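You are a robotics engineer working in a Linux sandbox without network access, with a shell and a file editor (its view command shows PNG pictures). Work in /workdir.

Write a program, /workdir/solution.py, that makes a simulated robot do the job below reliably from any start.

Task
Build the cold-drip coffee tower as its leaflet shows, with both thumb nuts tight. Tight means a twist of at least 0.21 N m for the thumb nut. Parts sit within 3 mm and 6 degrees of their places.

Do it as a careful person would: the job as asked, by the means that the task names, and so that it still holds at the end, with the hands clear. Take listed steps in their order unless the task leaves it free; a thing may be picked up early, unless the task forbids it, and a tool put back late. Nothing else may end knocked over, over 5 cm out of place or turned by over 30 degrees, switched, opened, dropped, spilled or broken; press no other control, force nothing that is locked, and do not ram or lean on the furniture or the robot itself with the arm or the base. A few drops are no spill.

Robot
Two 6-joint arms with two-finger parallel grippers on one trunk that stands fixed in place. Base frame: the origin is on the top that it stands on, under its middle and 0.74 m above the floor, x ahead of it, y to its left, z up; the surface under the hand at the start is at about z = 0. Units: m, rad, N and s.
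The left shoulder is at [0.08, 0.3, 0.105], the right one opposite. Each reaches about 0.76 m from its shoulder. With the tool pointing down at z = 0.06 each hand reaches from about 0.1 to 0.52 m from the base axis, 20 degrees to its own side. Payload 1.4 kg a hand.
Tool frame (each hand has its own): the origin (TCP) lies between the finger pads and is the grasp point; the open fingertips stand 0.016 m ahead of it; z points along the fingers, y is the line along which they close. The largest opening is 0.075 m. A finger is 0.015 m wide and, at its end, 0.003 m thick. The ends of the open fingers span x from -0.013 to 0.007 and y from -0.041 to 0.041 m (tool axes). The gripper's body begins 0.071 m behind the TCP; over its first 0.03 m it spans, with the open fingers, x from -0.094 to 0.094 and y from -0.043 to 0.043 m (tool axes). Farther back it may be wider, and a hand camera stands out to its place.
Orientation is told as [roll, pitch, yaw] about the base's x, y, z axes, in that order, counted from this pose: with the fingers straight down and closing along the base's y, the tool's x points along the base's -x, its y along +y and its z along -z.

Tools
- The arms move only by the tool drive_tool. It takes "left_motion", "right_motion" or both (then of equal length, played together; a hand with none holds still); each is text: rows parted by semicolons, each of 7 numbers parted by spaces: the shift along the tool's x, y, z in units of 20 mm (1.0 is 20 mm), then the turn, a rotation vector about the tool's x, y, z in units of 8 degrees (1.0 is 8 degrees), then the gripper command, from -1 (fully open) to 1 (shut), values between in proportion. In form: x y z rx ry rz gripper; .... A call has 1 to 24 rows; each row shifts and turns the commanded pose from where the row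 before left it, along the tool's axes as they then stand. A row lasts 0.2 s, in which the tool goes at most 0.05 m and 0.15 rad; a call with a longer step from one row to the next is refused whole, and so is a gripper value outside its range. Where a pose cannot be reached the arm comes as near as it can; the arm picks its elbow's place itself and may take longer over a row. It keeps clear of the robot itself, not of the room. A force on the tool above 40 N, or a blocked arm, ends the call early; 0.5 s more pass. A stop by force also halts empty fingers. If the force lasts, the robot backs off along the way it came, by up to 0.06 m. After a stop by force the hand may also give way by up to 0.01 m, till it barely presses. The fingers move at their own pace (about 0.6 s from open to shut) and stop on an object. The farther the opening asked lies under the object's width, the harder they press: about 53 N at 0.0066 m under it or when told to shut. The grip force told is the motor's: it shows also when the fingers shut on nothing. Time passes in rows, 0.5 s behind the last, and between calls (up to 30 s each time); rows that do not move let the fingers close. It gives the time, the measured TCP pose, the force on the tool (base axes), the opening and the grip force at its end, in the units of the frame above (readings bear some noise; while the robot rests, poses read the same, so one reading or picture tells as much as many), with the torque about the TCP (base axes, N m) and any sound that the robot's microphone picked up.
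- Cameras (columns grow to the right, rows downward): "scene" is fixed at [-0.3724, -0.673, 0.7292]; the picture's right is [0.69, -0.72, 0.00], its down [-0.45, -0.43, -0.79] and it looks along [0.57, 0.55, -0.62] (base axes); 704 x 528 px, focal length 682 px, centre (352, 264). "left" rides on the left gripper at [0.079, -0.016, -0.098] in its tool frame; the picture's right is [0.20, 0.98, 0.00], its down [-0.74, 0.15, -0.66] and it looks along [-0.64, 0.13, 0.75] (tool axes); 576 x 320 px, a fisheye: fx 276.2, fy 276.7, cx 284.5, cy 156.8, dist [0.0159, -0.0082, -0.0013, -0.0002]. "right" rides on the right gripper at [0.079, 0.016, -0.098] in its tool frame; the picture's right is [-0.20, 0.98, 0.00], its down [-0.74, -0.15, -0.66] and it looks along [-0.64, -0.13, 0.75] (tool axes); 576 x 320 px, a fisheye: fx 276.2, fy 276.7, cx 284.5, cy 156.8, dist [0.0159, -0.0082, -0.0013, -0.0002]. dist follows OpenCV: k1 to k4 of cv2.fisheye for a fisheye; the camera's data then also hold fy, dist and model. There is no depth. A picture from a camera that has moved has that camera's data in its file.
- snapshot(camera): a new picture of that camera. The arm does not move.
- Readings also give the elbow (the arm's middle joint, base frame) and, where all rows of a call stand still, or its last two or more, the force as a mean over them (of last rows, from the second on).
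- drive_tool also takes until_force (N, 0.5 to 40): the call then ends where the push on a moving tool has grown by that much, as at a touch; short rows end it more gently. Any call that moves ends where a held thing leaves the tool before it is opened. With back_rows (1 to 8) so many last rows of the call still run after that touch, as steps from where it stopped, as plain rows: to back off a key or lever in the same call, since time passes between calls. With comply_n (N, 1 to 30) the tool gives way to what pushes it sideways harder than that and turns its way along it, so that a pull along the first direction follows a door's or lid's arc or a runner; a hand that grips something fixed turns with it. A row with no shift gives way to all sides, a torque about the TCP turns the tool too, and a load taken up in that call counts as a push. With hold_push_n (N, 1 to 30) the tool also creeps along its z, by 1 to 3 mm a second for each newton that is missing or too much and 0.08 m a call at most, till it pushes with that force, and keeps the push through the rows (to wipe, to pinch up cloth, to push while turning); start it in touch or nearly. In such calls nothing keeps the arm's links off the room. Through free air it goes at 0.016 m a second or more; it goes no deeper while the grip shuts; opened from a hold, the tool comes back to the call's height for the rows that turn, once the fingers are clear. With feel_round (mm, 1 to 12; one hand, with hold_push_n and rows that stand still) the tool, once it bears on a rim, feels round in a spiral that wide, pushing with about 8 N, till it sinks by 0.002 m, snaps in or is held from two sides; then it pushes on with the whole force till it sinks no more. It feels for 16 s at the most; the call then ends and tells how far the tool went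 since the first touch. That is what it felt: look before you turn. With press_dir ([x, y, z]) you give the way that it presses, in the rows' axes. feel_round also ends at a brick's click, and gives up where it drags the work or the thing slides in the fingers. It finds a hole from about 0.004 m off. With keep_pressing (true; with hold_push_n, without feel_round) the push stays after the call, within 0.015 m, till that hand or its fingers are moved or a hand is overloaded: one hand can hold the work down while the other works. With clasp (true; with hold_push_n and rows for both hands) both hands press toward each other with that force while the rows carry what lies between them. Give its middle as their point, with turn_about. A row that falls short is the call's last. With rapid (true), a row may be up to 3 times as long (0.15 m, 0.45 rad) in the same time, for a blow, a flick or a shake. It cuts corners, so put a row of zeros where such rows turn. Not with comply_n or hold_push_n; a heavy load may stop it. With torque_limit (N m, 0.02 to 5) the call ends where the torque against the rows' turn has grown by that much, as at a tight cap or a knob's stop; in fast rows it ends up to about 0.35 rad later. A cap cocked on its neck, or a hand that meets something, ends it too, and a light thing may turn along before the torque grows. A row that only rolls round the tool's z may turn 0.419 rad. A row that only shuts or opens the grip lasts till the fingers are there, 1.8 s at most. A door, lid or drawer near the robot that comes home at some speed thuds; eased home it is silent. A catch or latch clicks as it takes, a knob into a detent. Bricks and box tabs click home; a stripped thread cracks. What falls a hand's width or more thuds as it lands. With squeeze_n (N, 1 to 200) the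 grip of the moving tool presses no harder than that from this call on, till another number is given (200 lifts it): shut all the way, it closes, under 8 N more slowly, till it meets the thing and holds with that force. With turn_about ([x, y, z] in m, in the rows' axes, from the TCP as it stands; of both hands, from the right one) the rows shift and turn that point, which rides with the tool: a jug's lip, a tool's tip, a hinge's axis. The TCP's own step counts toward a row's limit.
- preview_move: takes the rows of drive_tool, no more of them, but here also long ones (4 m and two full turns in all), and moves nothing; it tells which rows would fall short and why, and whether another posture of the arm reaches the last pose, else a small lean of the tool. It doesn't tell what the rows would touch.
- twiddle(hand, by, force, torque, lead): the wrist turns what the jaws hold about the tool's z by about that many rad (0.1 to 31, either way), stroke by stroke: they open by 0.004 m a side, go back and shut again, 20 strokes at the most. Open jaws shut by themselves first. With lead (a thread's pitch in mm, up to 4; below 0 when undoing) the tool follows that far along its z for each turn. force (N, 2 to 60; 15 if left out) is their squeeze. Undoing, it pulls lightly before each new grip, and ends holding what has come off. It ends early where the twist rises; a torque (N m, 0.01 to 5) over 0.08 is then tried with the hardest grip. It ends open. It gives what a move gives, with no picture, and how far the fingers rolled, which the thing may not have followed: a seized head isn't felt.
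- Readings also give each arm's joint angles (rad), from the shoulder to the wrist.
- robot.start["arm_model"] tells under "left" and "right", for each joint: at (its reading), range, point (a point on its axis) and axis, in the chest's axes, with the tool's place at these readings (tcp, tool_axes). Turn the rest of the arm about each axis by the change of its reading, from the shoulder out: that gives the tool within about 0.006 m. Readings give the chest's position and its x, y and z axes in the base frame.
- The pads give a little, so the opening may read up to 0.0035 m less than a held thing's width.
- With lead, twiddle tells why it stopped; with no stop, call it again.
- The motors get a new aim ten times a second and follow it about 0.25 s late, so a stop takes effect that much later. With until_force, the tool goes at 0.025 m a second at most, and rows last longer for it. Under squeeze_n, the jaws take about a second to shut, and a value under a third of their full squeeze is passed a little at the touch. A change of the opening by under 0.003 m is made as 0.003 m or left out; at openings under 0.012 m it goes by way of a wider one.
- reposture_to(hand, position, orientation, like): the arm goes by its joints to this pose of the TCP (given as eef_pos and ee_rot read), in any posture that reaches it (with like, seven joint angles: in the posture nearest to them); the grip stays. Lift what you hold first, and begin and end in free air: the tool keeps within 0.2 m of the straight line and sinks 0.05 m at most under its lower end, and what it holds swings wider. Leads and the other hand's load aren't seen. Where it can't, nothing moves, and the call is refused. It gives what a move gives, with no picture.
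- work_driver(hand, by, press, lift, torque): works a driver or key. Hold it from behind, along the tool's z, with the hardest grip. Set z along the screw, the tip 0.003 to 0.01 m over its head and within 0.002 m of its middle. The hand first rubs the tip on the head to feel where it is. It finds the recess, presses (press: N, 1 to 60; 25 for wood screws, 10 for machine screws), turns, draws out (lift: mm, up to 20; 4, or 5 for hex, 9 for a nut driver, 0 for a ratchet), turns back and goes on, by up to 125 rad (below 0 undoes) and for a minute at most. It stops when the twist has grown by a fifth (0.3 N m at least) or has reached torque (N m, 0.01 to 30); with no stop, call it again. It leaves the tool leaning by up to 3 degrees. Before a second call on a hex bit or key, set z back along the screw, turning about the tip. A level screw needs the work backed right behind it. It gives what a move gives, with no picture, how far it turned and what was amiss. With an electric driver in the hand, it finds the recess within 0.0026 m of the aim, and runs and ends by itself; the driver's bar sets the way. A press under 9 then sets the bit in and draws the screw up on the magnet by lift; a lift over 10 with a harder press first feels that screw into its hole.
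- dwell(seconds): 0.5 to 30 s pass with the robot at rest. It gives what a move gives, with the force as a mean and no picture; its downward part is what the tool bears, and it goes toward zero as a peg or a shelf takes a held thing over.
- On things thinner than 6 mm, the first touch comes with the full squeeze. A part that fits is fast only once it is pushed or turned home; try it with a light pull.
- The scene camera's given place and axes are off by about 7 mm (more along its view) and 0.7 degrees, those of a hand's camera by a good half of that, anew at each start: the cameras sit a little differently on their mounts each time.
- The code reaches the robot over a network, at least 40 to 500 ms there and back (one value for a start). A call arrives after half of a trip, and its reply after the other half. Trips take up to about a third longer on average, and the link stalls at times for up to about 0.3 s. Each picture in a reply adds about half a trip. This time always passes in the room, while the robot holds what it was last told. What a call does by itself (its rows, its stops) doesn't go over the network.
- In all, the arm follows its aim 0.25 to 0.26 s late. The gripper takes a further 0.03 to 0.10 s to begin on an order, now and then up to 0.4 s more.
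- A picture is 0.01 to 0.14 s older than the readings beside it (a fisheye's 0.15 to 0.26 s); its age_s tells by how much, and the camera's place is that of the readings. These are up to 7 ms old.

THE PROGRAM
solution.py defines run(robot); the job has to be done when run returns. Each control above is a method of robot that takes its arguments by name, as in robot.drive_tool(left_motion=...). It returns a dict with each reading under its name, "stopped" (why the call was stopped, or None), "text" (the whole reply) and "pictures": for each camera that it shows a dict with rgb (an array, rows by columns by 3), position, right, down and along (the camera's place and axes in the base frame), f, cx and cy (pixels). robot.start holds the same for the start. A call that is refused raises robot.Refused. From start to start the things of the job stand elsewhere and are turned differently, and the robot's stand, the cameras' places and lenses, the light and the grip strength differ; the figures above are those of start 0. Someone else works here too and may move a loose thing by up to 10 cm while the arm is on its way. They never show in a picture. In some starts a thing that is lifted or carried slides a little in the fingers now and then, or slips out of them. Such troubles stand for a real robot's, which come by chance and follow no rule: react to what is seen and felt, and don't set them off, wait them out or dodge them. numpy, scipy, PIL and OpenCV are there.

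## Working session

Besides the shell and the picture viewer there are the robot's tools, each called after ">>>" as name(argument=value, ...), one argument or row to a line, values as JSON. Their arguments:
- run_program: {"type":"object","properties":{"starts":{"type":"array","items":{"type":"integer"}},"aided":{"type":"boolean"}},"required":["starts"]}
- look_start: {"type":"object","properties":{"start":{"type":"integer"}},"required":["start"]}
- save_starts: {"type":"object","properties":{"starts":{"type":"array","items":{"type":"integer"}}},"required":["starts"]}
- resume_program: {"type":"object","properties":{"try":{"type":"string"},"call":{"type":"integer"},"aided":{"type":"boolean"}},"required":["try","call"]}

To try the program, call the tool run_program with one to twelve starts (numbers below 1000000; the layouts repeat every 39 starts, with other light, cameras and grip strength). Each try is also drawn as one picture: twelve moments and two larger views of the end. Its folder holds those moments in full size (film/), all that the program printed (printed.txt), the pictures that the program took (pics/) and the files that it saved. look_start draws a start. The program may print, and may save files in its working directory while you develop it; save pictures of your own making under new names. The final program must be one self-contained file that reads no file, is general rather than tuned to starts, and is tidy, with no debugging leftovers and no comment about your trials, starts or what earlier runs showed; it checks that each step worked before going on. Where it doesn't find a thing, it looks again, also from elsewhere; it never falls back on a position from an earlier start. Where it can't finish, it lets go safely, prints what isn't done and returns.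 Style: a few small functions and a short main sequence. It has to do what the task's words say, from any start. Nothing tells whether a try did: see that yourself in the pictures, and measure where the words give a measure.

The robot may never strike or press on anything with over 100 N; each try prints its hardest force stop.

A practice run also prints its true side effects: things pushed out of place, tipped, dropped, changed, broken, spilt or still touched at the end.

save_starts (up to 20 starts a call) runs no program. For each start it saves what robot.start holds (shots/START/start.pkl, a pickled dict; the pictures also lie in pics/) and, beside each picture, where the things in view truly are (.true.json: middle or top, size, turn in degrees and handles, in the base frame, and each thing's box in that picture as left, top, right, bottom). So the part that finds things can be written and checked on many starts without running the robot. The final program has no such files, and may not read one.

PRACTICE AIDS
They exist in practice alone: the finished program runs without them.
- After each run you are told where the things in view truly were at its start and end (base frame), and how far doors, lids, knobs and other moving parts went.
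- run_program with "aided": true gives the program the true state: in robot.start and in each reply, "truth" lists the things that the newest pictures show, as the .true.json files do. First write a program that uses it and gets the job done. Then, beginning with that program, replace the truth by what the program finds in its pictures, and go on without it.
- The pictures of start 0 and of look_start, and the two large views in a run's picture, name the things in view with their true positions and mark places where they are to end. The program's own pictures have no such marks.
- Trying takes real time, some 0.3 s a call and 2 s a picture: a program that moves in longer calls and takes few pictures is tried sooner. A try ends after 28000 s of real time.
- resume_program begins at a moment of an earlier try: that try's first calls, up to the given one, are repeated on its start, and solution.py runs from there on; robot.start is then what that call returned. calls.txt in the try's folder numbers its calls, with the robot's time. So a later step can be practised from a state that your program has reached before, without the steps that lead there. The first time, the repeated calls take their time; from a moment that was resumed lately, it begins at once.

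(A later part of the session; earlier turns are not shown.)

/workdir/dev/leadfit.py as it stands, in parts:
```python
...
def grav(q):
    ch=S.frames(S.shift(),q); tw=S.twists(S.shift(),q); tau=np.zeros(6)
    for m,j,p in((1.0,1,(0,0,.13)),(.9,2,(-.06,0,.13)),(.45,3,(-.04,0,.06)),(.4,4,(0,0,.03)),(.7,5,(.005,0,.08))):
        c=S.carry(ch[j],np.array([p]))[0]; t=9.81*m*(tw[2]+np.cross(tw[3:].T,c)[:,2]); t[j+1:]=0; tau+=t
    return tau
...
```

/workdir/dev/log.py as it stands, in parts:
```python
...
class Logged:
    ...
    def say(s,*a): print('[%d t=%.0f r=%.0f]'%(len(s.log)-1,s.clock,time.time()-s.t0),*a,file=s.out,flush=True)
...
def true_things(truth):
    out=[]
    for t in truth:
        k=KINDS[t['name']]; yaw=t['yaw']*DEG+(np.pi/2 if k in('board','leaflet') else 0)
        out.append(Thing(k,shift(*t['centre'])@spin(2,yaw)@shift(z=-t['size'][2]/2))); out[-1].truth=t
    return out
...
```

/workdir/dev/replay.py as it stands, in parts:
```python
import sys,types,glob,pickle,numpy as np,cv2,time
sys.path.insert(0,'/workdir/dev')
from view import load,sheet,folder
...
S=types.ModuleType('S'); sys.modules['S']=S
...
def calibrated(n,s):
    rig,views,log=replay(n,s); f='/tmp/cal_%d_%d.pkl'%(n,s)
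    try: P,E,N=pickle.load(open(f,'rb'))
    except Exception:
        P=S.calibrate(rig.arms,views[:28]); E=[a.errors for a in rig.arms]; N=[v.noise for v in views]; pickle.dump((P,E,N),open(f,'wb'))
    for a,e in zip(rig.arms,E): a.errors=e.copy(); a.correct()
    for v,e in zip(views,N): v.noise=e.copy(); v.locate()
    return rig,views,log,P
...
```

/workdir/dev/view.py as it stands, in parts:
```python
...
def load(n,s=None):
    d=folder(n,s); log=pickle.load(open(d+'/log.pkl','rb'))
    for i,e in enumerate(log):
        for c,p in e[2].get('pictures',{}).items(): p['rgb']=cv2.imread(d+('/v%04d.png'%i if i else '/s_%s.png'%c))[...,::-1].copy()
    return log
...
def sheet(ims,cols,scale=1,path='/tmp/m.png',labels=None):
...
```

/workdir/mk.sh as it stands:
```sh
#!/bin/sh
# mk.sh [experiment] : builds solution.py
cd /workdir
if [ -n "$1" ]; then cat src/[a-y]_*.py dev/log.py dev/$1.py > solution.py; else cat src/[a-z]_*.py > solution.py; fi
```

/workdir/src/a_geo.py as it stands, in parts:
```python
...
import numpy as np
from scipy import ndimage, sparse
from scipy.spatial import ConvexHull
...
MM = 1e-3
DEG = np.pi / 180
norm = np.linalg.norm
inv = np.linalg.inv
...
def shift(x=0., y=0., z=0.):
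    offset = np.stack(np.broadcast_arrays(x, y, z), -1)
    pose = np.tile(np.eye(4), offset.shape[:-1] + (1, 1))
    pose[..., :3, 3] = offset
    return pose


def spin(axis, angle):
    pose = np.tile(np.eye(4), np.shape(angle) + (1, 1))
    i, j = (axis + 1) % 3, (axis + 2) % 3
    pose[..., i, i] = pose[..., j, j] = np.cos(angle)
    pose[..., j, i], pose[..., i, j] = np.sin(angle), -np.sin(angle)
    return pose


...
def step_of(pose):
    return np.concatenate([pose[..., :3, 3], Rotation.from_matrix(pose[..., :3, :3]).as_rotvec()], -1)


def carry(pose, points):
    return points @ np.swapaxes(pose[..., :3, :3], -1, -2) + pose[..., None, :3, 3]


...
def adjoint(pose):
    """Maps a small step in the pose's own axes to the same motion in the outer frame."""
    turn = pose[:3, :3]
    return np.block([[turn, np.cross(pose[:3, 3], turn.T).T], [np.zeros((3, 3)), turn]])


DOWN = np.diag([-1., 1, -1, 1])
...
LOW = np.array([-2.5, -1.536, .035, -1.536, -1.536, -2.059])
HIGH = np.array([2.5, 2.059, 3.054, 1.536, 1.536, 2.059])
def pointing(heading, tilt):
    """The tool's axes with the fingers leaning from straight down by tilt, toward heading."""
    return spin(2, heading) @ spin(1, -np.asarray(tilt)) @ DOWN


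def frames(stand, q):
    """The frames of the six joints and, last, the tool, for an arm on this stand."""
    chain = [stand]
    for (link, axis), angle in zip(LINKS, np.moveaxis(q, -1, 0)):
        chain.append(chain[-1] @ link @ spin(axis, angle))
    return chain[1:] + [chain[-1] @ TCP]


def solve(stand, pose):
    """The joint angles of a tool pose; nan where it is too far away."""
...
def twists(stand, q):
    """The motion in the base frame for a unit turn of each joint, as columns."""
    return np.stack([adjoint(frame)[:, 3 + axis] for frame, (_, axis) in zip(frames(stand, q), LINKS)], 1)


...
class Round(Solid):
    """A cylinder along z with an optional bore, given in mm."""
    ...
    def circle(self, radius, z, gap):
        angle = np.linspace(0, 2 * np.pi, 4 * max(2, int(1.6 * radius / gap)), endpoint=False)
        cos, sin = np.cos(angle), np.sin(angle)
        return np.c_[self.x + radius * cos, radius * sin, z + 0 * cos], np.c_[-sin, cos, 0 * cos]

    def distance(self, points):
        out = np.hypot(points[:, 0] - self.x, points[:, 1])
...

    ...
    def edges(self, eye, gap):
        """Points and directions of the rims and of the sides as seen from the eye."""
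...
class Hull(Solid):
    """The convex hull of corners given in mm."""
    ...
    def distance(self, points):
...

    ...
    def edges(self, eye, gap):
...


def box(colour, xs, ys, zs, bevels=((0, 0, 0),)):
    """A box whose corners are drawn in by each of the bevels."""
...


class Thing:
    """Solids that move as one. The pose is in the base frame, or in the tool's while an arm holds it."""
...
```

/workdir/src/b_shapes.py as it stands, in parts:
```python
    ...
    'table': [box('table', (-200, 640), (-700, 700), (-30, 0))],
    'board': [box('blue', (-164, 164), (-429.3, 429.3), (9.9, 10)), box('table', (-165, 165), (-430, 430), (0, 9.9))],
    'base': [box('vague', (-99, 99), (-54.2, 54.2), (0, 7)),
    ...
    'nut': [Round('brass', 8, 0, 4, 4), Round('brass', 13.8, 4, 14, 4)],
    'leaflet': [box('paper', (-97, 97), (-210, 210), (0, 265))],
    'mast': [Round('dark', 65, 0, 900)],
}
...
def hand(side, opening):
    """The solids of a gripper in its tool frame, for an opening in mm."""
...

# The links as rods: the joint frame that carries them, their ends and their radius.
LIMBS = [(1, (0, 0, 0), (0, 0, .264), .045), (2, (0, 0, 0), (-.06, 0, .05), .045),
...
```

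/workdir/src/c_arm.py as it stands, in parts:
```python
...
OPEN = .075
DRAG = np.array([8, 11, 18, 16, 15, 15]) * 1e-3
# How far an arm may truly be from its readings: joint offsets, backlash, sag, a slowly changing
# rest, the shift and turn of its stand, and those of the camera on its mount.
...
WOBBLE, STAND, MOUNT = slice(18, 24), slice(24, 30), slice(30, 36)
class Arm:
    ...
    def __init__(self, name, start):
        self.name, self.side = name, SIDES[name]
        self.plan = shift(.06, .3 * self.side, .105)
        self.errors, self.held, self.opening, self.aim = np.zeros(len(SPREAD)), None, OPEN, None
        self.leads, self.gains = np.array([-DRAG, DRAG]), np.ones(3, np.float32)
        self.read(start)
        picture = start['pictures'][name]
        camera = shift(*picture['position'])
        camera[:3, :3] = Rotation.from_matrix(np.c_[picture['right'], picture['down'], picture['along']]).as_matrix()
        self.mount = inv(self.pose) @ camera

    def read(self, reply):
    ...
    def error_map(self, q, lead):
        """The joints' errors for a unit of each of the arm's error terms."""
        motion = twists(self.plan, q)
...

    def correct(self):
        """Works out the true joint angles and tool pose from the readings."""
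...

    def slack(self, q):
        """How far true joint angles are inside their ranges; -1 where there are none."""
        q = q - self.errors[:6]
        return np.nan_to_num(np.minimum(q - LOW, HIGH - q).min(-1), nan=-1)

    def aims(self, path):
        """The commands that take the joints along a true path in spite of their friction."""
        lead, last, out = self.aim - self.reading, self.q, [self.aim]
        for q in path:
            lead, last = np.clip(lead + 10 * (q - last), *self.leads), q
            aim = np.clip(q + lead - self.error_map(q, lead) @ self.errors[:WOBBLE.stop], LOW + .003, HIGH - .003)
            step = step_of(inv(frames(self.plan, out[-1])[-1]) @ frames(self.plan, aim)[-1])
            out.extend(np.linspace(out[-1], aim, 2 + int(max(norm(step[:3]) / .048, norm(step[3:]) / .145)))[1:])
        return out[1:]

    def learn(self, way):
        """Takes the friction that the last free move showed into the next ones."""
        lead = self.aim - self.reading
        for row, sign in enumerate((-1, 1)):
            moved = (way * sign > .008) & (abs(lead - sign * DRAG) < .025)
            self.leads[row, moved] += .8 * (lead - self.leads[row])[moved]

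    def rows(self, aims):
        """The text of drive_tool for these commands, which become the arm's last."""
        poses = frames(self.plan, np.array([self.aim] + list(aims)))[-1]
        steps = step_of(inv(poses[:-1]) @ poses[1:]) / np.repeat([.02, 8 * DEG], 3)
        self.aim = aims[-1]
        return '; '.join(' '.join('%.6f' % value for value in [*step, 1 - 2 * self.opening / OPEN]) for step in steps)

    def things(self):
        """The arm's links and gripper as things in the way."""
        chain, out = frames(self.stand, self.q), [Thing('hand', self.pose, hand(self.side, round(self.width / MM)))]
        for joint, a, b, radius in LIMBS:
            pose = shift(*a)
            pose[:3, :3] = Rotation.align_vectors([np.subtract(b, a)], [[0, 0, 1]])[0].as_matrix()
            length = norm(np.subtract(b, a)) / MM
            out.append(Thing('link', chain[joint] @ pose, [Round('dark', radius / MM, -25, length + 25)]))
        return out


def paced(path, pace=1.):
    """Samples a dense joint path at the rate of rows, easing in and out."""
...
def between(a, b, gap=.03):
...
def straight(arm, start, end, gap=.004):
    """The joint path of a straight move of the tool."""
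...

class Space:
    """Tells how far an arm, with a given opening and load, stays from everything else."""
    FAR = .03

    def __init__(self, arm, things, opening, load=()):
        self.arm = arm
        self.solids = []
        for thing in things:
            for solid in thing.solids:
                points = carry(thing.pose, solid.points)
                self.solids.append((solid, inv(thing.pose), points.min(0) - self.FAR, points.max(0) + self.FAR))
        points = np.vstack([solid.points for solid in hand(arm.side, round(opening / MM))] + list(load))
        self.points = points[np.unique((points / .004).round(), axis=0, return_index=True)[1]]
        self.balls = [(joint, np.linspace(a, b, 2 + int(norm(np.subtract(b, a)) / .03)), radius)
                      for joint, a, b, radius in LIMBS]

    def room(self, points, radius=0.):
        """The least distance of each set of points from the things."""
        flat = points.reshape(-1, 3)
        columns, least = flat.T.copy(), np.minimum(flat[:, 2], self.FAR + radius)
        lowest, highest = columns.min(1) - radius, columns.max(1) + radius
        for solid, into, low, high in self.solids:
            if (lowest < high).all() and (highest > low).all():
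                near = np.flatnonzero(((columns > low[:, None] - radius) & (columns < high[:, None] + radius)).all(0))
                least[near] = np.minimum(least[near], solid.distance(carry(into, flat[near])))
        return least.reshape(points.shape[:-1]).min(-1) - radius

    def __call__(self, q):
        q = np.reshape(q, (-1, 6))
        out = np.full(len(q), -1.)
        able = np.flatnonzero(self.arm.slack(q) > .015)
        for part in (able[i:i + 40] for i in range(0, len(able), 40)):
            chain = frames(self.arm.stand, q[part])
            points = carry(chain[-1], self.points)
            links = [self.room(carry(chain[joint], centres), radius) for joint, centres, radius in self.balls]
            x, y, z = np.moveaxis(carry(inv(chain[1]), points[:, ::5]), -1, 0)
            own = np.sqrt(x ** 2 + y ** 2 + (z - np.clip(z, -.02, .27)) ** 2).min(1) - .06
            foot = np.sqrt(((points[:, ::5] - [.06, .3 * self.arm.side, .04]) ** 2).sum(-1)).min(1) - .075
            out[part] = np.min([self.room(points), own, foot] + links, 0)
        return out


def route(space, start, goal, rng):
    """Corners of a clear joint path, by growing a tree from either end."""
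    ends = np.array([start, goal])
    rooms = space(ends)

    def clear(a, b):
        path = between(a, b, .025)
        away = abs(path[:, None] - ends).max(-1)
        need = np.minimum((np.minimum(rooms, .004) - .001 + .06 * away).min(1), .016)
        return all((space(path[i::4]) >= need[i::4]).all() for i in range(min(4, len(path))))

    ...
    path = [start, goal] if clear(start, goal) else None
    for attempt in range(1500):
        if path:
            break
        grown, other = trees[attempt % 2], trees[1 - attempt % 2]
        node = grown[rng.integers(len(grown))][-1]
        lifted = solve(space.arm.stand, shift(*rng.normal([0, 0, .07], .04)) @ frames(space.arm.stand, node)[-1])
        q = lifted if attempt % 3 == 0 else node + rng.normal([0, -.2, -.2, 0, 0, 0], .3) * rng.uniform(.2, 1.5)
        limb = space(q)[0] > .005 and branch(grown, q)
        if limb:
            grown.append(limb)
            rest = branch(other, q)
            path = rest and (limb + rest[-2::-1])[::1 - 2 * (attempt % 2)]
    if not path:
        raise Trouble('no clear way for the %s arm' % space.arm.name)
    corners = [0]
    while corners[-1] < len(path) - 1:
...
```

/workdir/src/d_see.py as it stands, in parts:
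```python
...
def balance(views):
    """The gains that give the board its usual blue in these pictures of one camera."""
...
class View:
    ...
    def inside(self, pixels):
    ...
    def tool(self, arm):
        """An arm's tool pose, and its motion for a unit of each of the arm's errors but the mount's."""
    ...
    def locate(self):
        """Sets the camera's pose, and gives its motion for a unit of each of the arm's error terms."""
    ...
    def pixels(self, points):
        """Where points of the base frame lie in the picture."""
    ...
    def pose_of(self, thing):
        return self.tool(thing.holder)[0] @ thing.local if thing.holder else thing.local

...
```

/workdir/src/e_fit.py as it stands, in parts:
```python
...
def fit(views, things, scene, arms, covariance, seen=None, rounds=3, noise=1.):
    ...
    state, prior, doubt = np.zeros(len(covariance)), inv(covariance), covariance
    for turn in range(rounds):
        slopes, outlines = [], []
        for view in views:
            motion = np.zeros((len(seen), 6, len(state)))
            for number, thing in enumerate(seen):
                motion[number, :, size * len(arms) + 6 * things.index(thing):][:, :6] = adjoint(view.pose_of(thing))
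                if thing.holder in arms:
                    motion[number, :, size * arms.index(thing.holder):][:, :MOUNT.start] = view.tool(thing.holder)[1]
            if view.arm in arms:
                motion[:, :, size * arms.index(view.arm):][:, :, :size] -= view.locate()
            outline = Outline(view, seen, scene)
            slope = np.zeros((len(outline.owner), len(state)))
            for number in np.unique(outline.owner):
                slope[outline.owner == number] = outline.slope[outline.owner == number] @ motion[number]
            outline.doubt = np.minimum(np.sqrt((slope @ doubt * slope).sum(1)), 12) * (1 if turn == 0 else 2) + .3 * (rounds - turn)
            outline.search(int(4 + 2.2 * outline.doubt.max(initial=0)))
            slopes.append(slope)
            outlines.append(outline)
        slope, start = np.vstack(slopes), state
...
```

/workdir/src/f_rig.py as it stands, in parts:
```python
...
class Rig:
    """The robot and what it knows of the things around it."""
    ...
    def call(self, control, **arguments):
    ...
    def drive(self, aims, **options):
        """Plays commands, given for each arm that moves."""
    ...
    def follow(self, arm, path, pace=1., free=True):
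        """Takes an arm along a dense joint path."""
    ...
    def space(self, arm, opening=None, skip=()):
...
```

View /workdir/runs/009_start0/film.png

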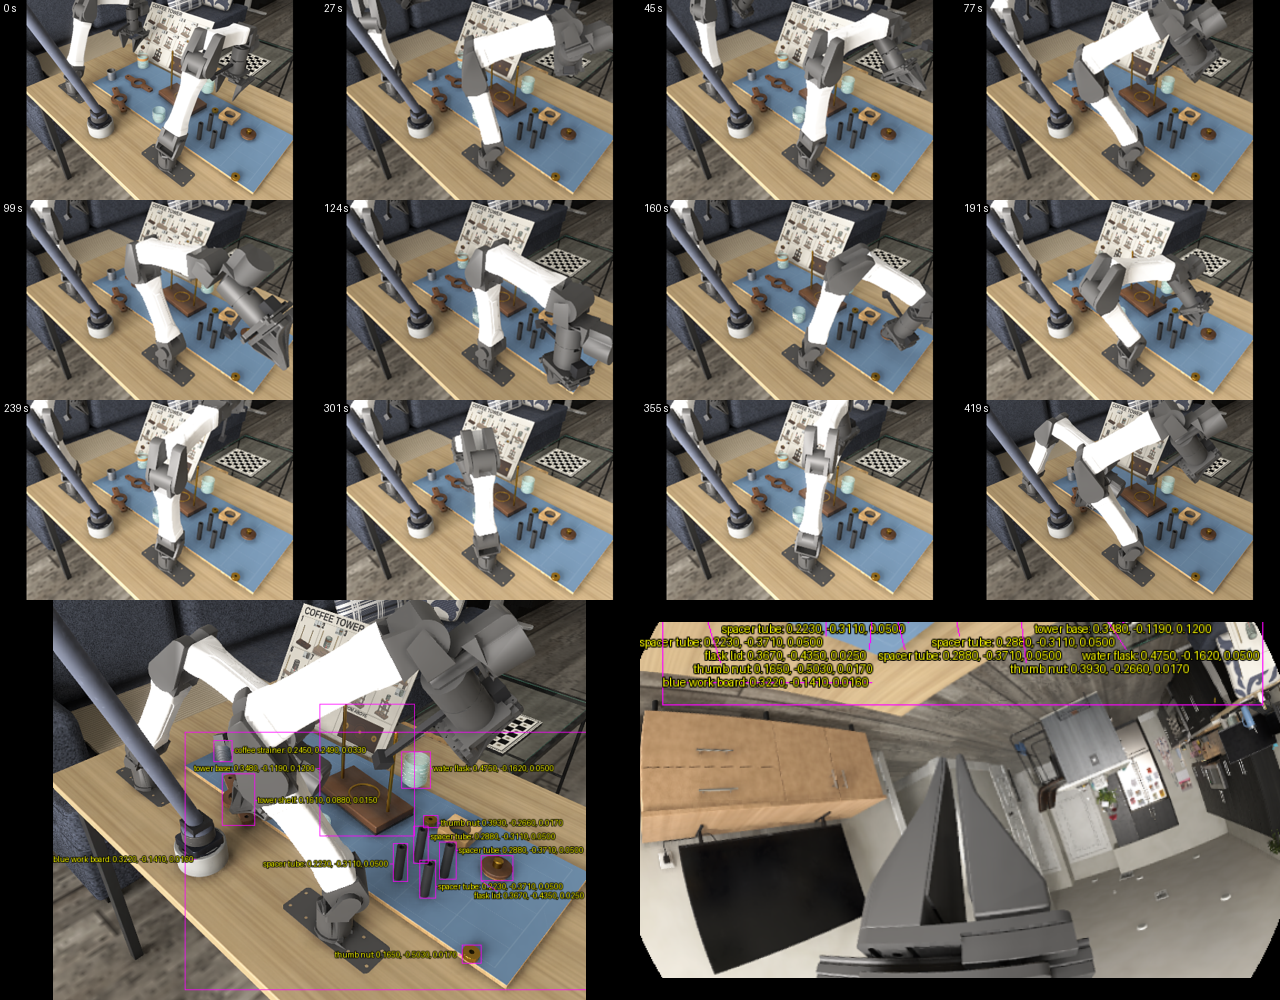

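```bash
cd /workdir; cat > dev/x2.py <<'E'
def row(a,b): return ' '.join('%.6f'%v for v in [*(step_of(inv(a)@b)/np.repeat([.02,8*DEG],3)),-1])
def main(robot):
    rig=Rig(robot); l,r=rig.arms; rng=rig.rng; out=[]
    up={a:paced(between(a.q,a.q-[0,0,.65,0,0,0])) for a in rig.arms}; rig.drive({a:a.aims([*p,p[-1]]) for a,p in up.items()})
    def sample(lo,hi,n,tag):
        A=frames(l.plan,l.aim)[-1]; k=0
        while k<n:
            T=shift(*rng.uniform(lo,hi))@pointing(rng.uniform(-2.6,1.2),rng.uniform(-.7,1.3)); q=solve(l.plan,T)
            if l.slack(q)<.05 or q[2]<.6: continue
            path=straight(l,A,T,.02)
            if l.slack(path).min()<.01: continue
            try: rep=robot.robot.preview_move(left_motion=row(A,T))
            except robot.Refused as e: say('refused',e); k+=1; continue
            if k<3: say(rep['text'])
            out.append((tag,q,path,r.aim.copy(),rep['text'])); k+=1
    rig.follow(l,between(l.q,solve(l.plan,shift(.25,.2,.26)@pointing(-.6,.5))))
    sample([.05,-.08,.02],[.25,.25,.25],600,'mast')
    sample([.05,.15,.02],[.27,.45,.15],150,'foot')
    rig.follow(r,between(r.q,solve(r.plan,shift(.32,-.08,.27)@pointing(.7,.8))))
    sample([.18,-.15,.15],[.45,.15,.36],500,'other')
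    pickle.dump(out,open('prev.pkl','wb'))
    for n in range(3):
        rig.follow(l,between(l.q,l.q+[.1,0,0,0,0,0])); say('lead before',l.aim-l.reading); was=l.reading; T=frames(l.plan,l.reading)[-1]
        rep=rig.call('reposture_to',hand='left',position=T[:3,3].tolist(),orientation=Rotation.from_matrix((T@DOWN)[:3,:3]).as_euler('xyz').tolist()); say(rep['text'][:400]); say('moved',l.reading-was)
        l.aim=was; g=l.q+[-.05,.05,-.05,.05,.05,.05]; rig.follow(l,between(l.q,g),free=False); say('err',l.q-g)
E
./mk.sh x2
```

```text
(no output)
```

>>> run_program(
  starts=[35],
  aided=true,
)

```text
start 35: the program ran to its end; ended at 383 s after 1262 calls; force stops 0; side effects: none; picture: runs/010_start35/film.png
truly, at the start (base frame, m): tower base middle [0.294, -0.113, 0.12], turned -90.0 degrees; coffee carafe middle [0.402, 0.022, 0.043], turned 79.0 degrees; spacer tube middle [0.228, -0.283, 0.05], turned -90.0 degrees; spacer tube middle [0.293, -0.283, 0.05], turned -90.0 degrees; spacer tube middle [0.228, -0.343, 0.05], turned -90.0 degrees; spacer tube middle [0.293, -0.343, 0.05], turned -90.0 degrees; tower shelf middle [0.216, 0.147, 0.015], turned -90.0 degrees; tower shelf middle [0.316, 0.146, 0.015], turned -90.0 degrees; grounds cylinder middle [0.267, 0.288, 0.037], turned 97.0 degrees; coffee strainer middle [0.427, 0.209, 0.033], turned -171.0 degrees; water flask middle [0.418, -0.441, 0.05], turned 109.0 degrees; flask lid middle [0.482, -0.248, 0.025], turned 88.0 degrees; thumb nut middle [0.173, -0.167, 0.017], turned 170.0 degrees; thumb nut middle [0.415, -0.166, 0.017], turned 152.0 degrees; blue work board middle [0.329, -0.114, 0.016], turned -90.0 degrees; coffee tower leaflet middle [0.603,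 0.17, 0.133], turned -90.0 degrees
truly, at the end (base frame, m): tower base middle [0.294, -0.113, 0.12], turned -90.0 degrees; coffee carafe middle [0.402, 0.022, 0.043], turned 79.0 degrees; spacer tube middle [0.228, -0.283, 0.05], turned -90.0 degrees; spacer tube middle [0.293, -0.283, 0.05], turned -90.0 degrees; spacer tube middle [0.228, -0.343, 0.05], turned -90.0 degrees; spacer tube middle [0.293, -0.343, 0.05], turned -90.0 degrees; tower shelf middle [0.216, 0.147, 0.015], turned -90.0 degrees; tower shelf middle [0.316, 0.146, 0.015], turned -90.0 degrees; grounds cylinder middle [0.267, 0.288, 0.037], turned 97.0 degrees; coffee strainer middle [0.427, 0.209, 0.033], turned -171.0 degrees; water flask middle [0.418, -0.441, 0.05], turned 109.0 degrees; flask lid middle [0.482, -0.248, 0.025], turned 88.0 degrees; thumb nut middle [0.415, -0.166, 0.017], turned 152.0 degrees; blue work board middle [0.329, -0.114, 0.016], turned -90.0 degrees; coffee tower leaflet middle [0.603, 0.17, 0.133], turned -90.0 degrees
```

```bash
cd /workdir; grep -v "^left_\|^right_\|^chest" runs/010_start35/out.txt | cut -c1-330 | tail -32; cat > /tmp/p.py <<'E'
import sys,re,collections; sys.path.insert(0,'/workdir/dev')
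from replay import *
D=pickle.load(open('/workdir/runs/010_start35/prev.pkl','rb'))
c=collections.Counter((d[0],re.sub(r'[-\d.]+','#',d[4])[:200]) for d in D)
for k,v in c.most_common(14): print(v,k)
E
python3 /tmp/p.py
```

```text
[2 t=6 r=10] every row is in reach
[2 t=6 r=11] every row is in reach
[2 t=6 r=11] every row is in reach
[2 t=6 r=330] left hand would fall short: row 1 (row 1: the arm would meet the robot's body; short by 0.051 m and 0.07 rad; another posture of the arm reaches the last pose)
[2 t=6 r=330] left hand would fall short: row 1 (row 1: the arm would meet the robot's body; short by 0.083 m and 0.367 rad; no clear posture reaches the last pose from here; it does with the tool turned by [-0.227, 0.471, 0.0] rad about the base axes)
[2 t=6 r=331] every row is in reach
[3 t=224 r=430] every row is in reach
[3 t=224 r=430] every row is in reach
[3 t=224 r=431] every row is in reach
[4 t=370 r=693] lead before [ 0.0056 -0.0062  0.0016  0.0063  0.0072  0.007 ]
[5 t=371 r=695] clock: 370.8
[5 t=371 r=695] moved [-0.0011  0.0002 -0.0001 -0.0002 -0.0005 -0.001 ]
[6 t=373 r=698] err [ 0.0032  0.0019  0.0059 -0.0022 -0.0021  0.0013]
[7 t=374 r=700] lead before [ 0.0175  0.0032 -0.0143  0.0115  0.0117  0.0143]
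[8 t=376 r=702] clock: 375.5
[8 t=376 r=702] moved [-0.0005 -0.0015  0.0015 -0.0019  0.0006  0.0003]
[9 t=378 r=705] err [ 0.007   0.0068 -0.0014 -0.0121 -0.0019  0.0022]
[10 t=379 r=708] lead before [ 0.0154  0.0025 -0.0155  0.0119  0.0154  0.0178]
[11 t=380 r=710] clock: 380.4
[11 t=380 r=710] moved [-0.0008  0.0004 -0.0003  0.0001  0.0004  0.0012]
[12 t=382 r=713] err [ 0.0096 -0.0003  0.0066 -0.0489 -0.0025  0.0033]
513 ('mast', 'every row is in reach')
398 ('other', 'every row is in reach')
98 ('foot', 'every row is in reach')
97 ('other', 'left hand would fall short: row # (row #: the arm would meet the other arm; short by # m and # rad; no clear posture reaches the last pose from here; it does with the tool turned by [#, #, #] rad abou')
55 ('mast', "left hand would fall short: row # (row #: the arm would meet the robot's body; short by # m and # rad; no clear posture reaches the last pose from here; it does with the tool turned by [#, #, #] rad a")
27 ('foot', "left hand would fall short: row # (row #: the arm would meet the robot's body; short by # m and # rad; no clear posture reaches the last pose from here; it does with the tool turned by [#, #, #] rad a")
24 ('mast', "left hand would fall short: row # (row #: the arm would meet the robot's body; short by # m and # rad; no clear posture reaches the last pose from here)")
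22 ('foot', "left hand would fall short: row # (row #: the arm would meet the robot's body; short by # m and # rad; no clear posture reaches the last pose from here)")
8 ('mast', "left hand would fall short: row # (row #: the arm would meet the robot's body; short by # m and # rad; another posture of the arm reaches the last pose)")
5 ('other', 'left hand would fall short: row # (row #: the arm would meet the other arm; short by # m and # rad; no clear posture reaches the last pose from here)')
3 ('foot', "left hand would fall short: row # (row #: the arm would meet the robot's body; short by # m and # rad; another posture of the arm reaches the last pose)")
```

```bash
cd /workdir; sed -n '/\[5 t/,/\[6 t/p' runs/010_start35/out.txt | cut -c1-200 | head -24; cat > /tmp/p.py <<'E'
import sys,re,collections; sys.path.insert(0,'/workdir/dev')
from replay import *
D=pickle.load(open('/workdir/runs/010_start35/prev.pkl','rb'))
st=pickle.load(open('/workdir/shots/35/start.pkl','rb')); rig=S.Rig(types.SimpleNamespace(start=st)); l,r=rig.arms
pts=np.vstack([s.points for s in S.hand(1,75)])
bad=np.array(['fall short' in d[4] for d in D]); tag=np.array([d[0] for d in D]); Q=np.array([d[1] for d in D]); T=S.frames(l.plan,Q)[-1]
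def sep(name,f,m):
    o=np.argsort(f[m]); ff=f[m][o]; b=bad[m][o]; err=np.cumsum(~b)+(b.sum()-np.cumsum(b)); i=err.argmin()
    print(name,'n',m.sum(),'bad',b.sum(),'best thr %.3f errs %d'%(ff[i],err[i]),'largest bad',np.sort(ff[b])[-6:].round(3),'smallest ok',ff[~b][:4].round(3))
W=S.carry(T,pts)
mast=rig.fixed[0]; dm=np.array([mast.distance(w).min() for w in W]); sep('mast',dm,tag=='mast')
foot=np.linalg.norm(W-[.06,.3,.04],axis=-1).min(1)-.075; ch=S.frames(l.plan,Q); x,y,z=np.moveaxis(S.carry(S.inv(ch[1]),W),-1,0); own=np.sqrt(x**2+y**2+(z-np.clip(z,-.02,.27))**2).min(1)-.06
sep('foot',foot,tag=='foot'); sep('own',own,tag=='foot'); sep('all',np.minimum(np.minimum(own,foot),dm),tag!='other')
m=(tag=='mast')&bad; i=np.flatnonzero(m)[np.argsort(-np.minimum(np.minimum(own,foot),dm)[m])[:12]]
for k in i: print(T[k,:3,3].round(3),Q[k].round(2),dm[k].round(3),own[k].round(3),foot[k].round(3),re.findall('short by [\d.]+',D[k][4]))
r.aim=r.reading=D[-1][3]; r.correct(); S.Space.FAR=.12; sp=S.Space(l,r.things(),.075)
def oth(q):
    c=S.frames(l.plan,q); T=r.things(); h=min(t.distance(S.carry(c[-1],pts)).min() for t in T); 
    return min([h]+[min(t.distance(S.carry(c[j],cc)).min() for t in T)-rad for j,cc,rad in sp.balls])
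do=np.array([oth(q) if t=='other' else 0 for q,t in zip(Q,tag)]); sep('other',do,tag=='other')
E
python3 /tmp/p.py
```

```text
[5 t=371 r=695] clock: 370.8
left_eef_pos: [0.2537, 0.2181, 0.2556]
left_ee_rot: [-0.007, -0.48, -0.517]
left_force: [-0.3, -0.1, 0.1]
left_wrist_torque: [-0.03, 0.0, -0.01]
left_gripper_width: 0.075
left_grasp_force: 0.0
left_joint angles: [0.37, -0.36, 0.0, 1.595, 1.429, 1.497, -0.131]
left_elbow: [-0.0079, 0.326, 0.352]
right_eef_pos: [0.3164, -0.0797, 0.2679]
right_ee_rot: [-0.016, -0.795, 0.719]
right_force:
[5 t=371 r=695] moved [-0.0011  0.0002 -0.0001 -0.0002 -0.0005 -0.001 ]
[6 t=373 r=698] err [ 0.0032  0.0019  0.0059 -0.0022 -0.0021  0.0013]
mast n 600 bad 87 best thr -0.039 errs 64 largest bad [0.171 0.172 0.175 0.176 0.186 0.191] smallest ok [-0.041 -0.038 -0.037 -0.035]
foot n 150 bad 52 best thr 0.015 errs 10 largest bad [0.015 0.015 0.018 0.018 0.018 0.032] smallest ok [-0.003 -0.002  0.004  0.006]
own n 150 bad 52 best thr -0.018 errs 7 largest bad [-0.015 -0.013 -0.01  -0.005  0.005  0.015] smallest ok [-0.026 -0.017 -0.017 -0.016]
all n 750 bad 139 best thr -0.024 errs 39 largest bad [-0.001  0.005  0.006  0.007  0.015  0.026] smallest ok [-0.041 -0.038 -0.037 -0.035]
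[0.183 0.138 0.039] [-1.24 -0.69  2.73  0.53 -0.55 -0.69] 0.095 0.026 0.036 ['short by 0.013']
[0.083 0.153 0.026] [-1.19 -0.31  2.49  0.96  0.   -0.83] 0.053 0.007 0.027 ['short by 0.009']
[0.098 0.153 0.061] [-1.13 -0.44  2.41  1.14 -0.07 -1.2 ] 0.051 0.006 0.033 ['short by 0.006']
[0.094 0.158 0.028] [-1.59 -0.34  2.5   0.99 -0.01  0.92] 0.022 -0.001 0.021 ['short by 0.046']
[0.199 0.201 0.052] [-1.29 -0.73  2.72  0.88 -0.91 -1.23] 0.101 -0.001 0.024 ['short by 0.022']
[0.207 0.159 0.037] [-0.91 -0.71  2.72  0.5  -0.27 -0.35] 0.13 -0.006 0.005 ['short by 0.006']
[0.081 0.179 0.07 ] [-1.14 -0.43  2.39  1.21  0.02 -0.68] 0.078 -0.006 0.014 ['short by 0.009']
[0.198 0.214 0.065] [-1.58 -0.51  2.73  1.22 -1.19 -1.89] 0.109 -0.006 0.011 ['short by 0.036']
[0.071 0.107 0.042] [-1.04 -0.8   2.8   0.56  0.73  0.79] 0.05 -0.008 -0.005 ['short by 0.122']
[0.099 0.204 0.061] [-0.97 -0.03  2.28  1.31  0.08 -0.18] 0.097 -0.009 0.008 ['short by 0.011']
[0.112 0.214 0.065] [-0.46  0.01  2.33  1.35  0.24 -0.37] 0.138 -0.014 -0.014 ['short by 0.003']
[0.172 0.197 0.038] [-1.38 -0.75  2.73  0.95 -0.8  -1.28] 0.104 -0.016 0.007 ['short by 0.022']
other n 500 bad 102 best thr -0.014 errs 31 largest bad [-0.005 -0.004 -0.003 -0.003  0.003  0.003] smallest ok [-0.02  -0.019 -0.018 -0.017]/tmp/p.py:15: SyntaxWarning: invalid escape sequence '\d'
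  for k in i: print(T[k,:3,3].round(3),Q[k].round(2),dm[k].round(3),own[k].round(3),foot[k].round(3),re.findall('short by [\d.]+',D[k][4]))
```

```bash
cd /workdir
python3 - <<'E'
import re
p='/workdir/src/b_shapes.py'; s=open(p).read()
s=s.replace("""box('table', (-165, 165), (-430, 430), (0, 9.9))],""","""box('table', (-165, 165), (-430, 430), (0, 9.9)),
              box('vague', (42, 112), (-229, -159), (10, 32))],""")
s=s.replace("""    'leaflet': [box('paper', (-97, 97), (-210, 210), (0, 265))],
    'mast': [Round('dark', 65, 0, 900)],""","""    'leaflet': [Hull('paper', [(x, y, z) for x, z in ((-97, 0), (-97, 12), (25, 265), (50, 265), (97, 0)) for y in (-210, 210)])],
    'mast': [Round('vague', 52, 0, 110), Round('vague', 35, 110, 900)],""")
open(p,'w').write(s)

p='/workdir/src/c_arm.py'; s=open(p).read()
s=s.replace("""DRAG = np.array([8, 11, 18, 16, 15, 15]) * 1e-3
""","""# How far each joint trails its command, unloaded and for each N m; the links' weights and their places.
DRAG = np.array([[7, 3, 5, 11, 11.5, 14.5], [0, 2.3, 2.3, 4.5, 12, 0]]) * 1e-3
WEIGHTS = [(0, 0, 0, 0), (9.8, 0, 0, .13), (8.8, -.06, 0, .13), (4.4, -.04, 0, .06), (3.9, 0, 0, .03), (6.9, .005, 0, .08)]
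""")
s=s.replace("self.leads, self.gains = np.array([-DRAG, DRAG]), np.ones(3, np.float32)","self.leads, self.way, self.gains = np.zeros((2, 6)), np.zeros(6), np.ones(3, np.float32)")
a=s.index("    def slack(self, q):"); b=s.index("    def rows(self, aims):")
s=s[:a]+'''    def slack(self, q):
        """How far true joint angles are inside their useful ranges; -1 where there are none."""
        bend, q = q[..., 2], q - self.errors[:6]
        out = .02 + .264 * np.sin(q[..., 1]) + .252 * np.sin(q[..., 1] + bend - .24) + .074 * np.sin(q[..., 1:4].sum(-1))
        return np.nan_to_num(np.min([np.minimum(q - LOW, HIGH - q).min(-1), bend - .5, 2.75 - bend, 4 * out - .15], 0), nan=-1)

    def drag(self, q):
        """The lead that the command needs to move each joint down, and up."""
        chain, motion = frames(self.plan, q), twists(self.plan, q)
        moments = [weight * carry(frame, np.array([place]))[0] for frame, (weight, *place) in zip(chain, WEIGHTS)]
        beyond = np.cumsum(np.c_[moments, np.array(WEIGHTS)[:, 0]][::-1], 0)[::-1]
        load = motion[2] * beyond[:, 3] + np.cross(motion[3:].T, beyond[:, :3])[:, 2]
        return np.outer([-1, 1], DRAG[0] + DRAG[1] * abs(load)) + self.leads

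    def command(self, q, lead):
        """The command that holds the joints at true angles with this lead."""
        return np.clip(q + lead - self.error_map(q, lead) @ self.errors[:WOBBLE.stop], LOW + .003, HIGH - .003)

    def aims(self, path):
        """The commands that take the joints along a true path in spite of their friction."""
        lead, last, out = self.aim - self.reading, self.q, [self.aim]
        for q in path:
            moving = np.clip(lead + 10 * (q - last), *self.drag(q))
            lead, self.way = np.where(abs(q - last) > 1e-5, moving, lead), np.where(abs(q - last) > 1e-5, np.sign(q - last), self.way)
            aim, last = self.command(q, lead), q
            step = step_of(inv(frames(self.plan, out[-1])[-1]) @ frames(self.plan, aim)[-1])
            out.extend(np.linspace(out[-1], aim, 2 + int(max(norm(step[:3]) / .048, norm(step[3:]) / .145)))[1:])
        return out[1:]

    def learn(self, moved, gain):
        """Takes the friction that the joints showed in the last free move into the next ones."""
        surprise = self.aim - self.reading - self.drag(self.q)
        self.leads += gain * np.clip(surprise, -.012, .012) * (moved & (np.outer([-1, 1], self.way) > 0))

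'''+s[b:]
s=s.replace('''    def things(self):
        """The arm's links and gripper as things in the way."""
        chain, out = frames(self.stand, self.q), [Thing('hand', self.pose, hand(self.side, round(self.width / MM)))]
        for joint, a, b, radius in LIMBS:
            pose = shift(*a)
            pose[:3, :3] = Rotation.align_vectors([np.subtract(b, a)], [[0, 0, 1]])[0].as_matrix()
            length = norm(np.subtract(b, a)) / MM
            out.append(Thing('link', chain[joint] @ pose, [Round('dark', radius / MM, -25, length + 25)]))
        return out
''','''    def things(self, q=None, opening=None):
        """The arm's gripper and links as things in the way."""
        chain = frames(self.stand, self.q if q is None else q)
        gripper = Thing('hand', chain[-1], hand(self.side, round((opening or self.width) / MM)))
        return [gripper] + [Thing('link', chain[joint] @ pose, [solid]) for joint, pose, solid in LIMBS]
''')
a=s.index("class Space:"); b=s.index("def route(")
s=s[:a]+'''class Space:
    """Tells how much room an arm has to spare, with a given opening and load."""
    FAR = .025

    def __init__(self, arm, things, opening, load=()):
        self.arm = arm
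        self.solids = []
        for thing in things:
            for solid in thing.solids:
                points = carry(thing.pose, solid.points)
                self.solids.append((solid, inv(thing.pose), points.min(0) - self.FAR, points.max(0) + self.FAR))
        points = np.vstack([solid.points for solid in hand(arm.side, round(opening / MM))] + list(load))
        margins = np.minimum(.001 + .06 * np.hypot(points[:, 0], points[:, 2] - .012), .007)
        cells = np.where(margins < .003, .002, np.where(margins < .006, .007, .011))[:, None]
        chosen = np.unique(np.c_[(points / cells).round(), cells], axis=0, return_index=True)[1]
        self.points, self.margins = points[chosen], margins[chosen]
        self.balls = [(joint, carry(pose, np.linspace([0, 0, 0], [0, 0, solid.high + solid.low], 2 + int(solid.high / .035))),
                       solid.radius + .005) for joint, pose, solid in LIMBS]

    def room(self, points, margins):
        """The least distance of each set of points from the things, less the points' margins."""
        flat, reach = points.reshape(-1, 3), np.max(margins)
        columns, least = flat.T.copy(), np.minimum(flat[:, 2], self.FAR + reach)
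        lowest, highest = columns.min(1) - reach, columns.max(1) + reach
        for solid, into, low, high in self.solids:
            if (lowest < high).all() and (highest > low).all():
                near = np.flatnonzero(((columns > low[:, None] - reach) & (columns < high[:, None] + reach)).all(0))
                least[near] = np.minimum(least[near], solid.distance(carry(into, flat[near])))
        return (least.reshape(points.shape[:-1]) - margins).min(-1)

    def __call__(self, q):
        shape, q = np.shape(q)[:-1], np.reshape(q, (-1, 6))
        out = np.full(len(q), -1.)
        able = np.flatnonzero(self.arm.slack(q) > .01)
        for part in (able[i:i + 40] for i in range(0, len(able), 40)):
            chain = frames(self.arm.stand, q[part])
            points = carry(chain[-1], self.points)
            links = [self.room(carry(chain[joint], centres), radius) for joint, centres, radius in self.balls]
            x, y, z = np.moveaxis(carry(inv(chain[1]), points[:, ::5]), -1, 0)
            own = np.sqrt(x ** 2 + y ** 2 + (z - np.clip(z, -.02, .27)) ** 2).min(1) - .068
            foot = norm(points[:, ::5] - [.06, .3 * self.arm.side, .04], axis=-1).min(1) - .1
            out[part] = np.min([self.room(points, self.margins), own, foot] + links, 0)
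        return out.reshape(shape)


'''+s[b:]
s=s.replace("need = np.minimum((np.minimum(rooms, .004) - .001 + .06 * away).min(1), .016)","need = np.minimum((np.minimum(rooms, .003) - .001 + .05 * away).min(1), .012)")
s=s.replace("limb = space(q)[0] > .005 and","limb = space(q) > .005 and")
open(p,'w').write(s)

p='/workdir/src/b_shapes.py'; s=open(p).read()
a=s.index("# The links as rods")
s=s[:a]+'''def limb(joint, start, end, radius):
    """A link as a rod between two points (x, z) of a joint's frame, in mm."""
    dx, dz = np.subtract(end, start)
    return joint, shift(start[0] * MM, 0, start[1] * MM) @ spin(1, np.arctan2(dx, dz)), Round('dark', radius, -25, np.hypot(dx, dz) + 25)


LIMBS = [limb(1, (0, 0), (0, 264), 45), limb(2, (0, 0), (-60, 50), 45), limb(2, (-60, 50), (-60, 245), 40),
         limb(3, (0, 0), (-50, 70), 40), limb(3, (-65, 74), (0, 74), 35)]
'''
open(p,'w').write(s)

p='/workdir/src/d_see.py'; s=open(p).read()
s=s.replace("return self.tool(thing.holder)[0] @ thing.local if thing.holder else thing.local","return self.tool(thing.holder)[0] @ thing.local if thing.holder in self.joints else thing.pose")
open(p,'w').write(s)
p='/workdir/src/e_fit.py'; s=open(p).read()
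s=s.replace("""view.tool(thing.holder)[1]
""","""view.tool(thing.holder)[1]
                elif thing.holder in things:
                    motion[number, :, size * len(arms) + 6 * things.index(thing.holder):][:, :6] = adjoint(thing.holder.pose)
""")
open(p,'w').write(s)
E
sed -i 's/from scipy import ndimage, sparse/from scipy import ndimage, sparse\nfrom scipy.linalg import block_diag\nfrom scipy.optimize import nnls/' src/a_geo.py
cat > /tmp/t.py <<'E'
import sys; sys.path.insert(0,'/workdir/dev')
from replay import *
from leadfit import grav
rig,V,log,P=calibrated(9,35); a=rig.arms[0]; print(a.drag(a.q)[1], S.DRAG[0]+S.DRAG[1]*abs(grav(a.q)))
T=S.true_things(log[0][2]['truth']); 
for t in T:
    if t.kind=='board': t.local[2,3]=0
for x in rig.arms: x.gains=S.balance([v for v in V[:28] if v.arm is x])
L=[t for t in T if t.kind=='leaflet']; ims=[]
for v in V[:28]:
    v.locate(); uv=v.pixels(S.carry(L[0].pose,L[0].solids[0].points[:10])); 
    if v.inside(uv).sum()>=6:
        m=v.rgb.copy()
        for p,_ in L[0].solids[0].edges(None,.006):
            for u in v.pixels(S.carry(L[0].pose,p)): cv2.circle(m,tuple(u.round().astype(int)),1,(255,0,0),-1)
        ims.append(m[::-1,::-1])
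print(len(ims)); sheet(ims[:4],2)
sp=S.Space(a,T+rig.fixed+rig.arms[1].things(),.04); print(len(sp.points))
q=S.solve(a.stand,S.shift(*np.random.uniform([.2,-.1,.05],[.4,.2,.2],(1000,3)).T)@S.pointing(-.5,.6)); t=time.time(); r=sp(q); print(time.time()-t,(r>-1).sum())
E
python3 /tmp/t.py
```

```text
[0.007  0.0181 0.0144 0.0136 0.0116 0.0145] [0.007  0.0182 0.0144 0.0135 0.0116 0.0145]
7
1033
0.21391701698303223 1000
```

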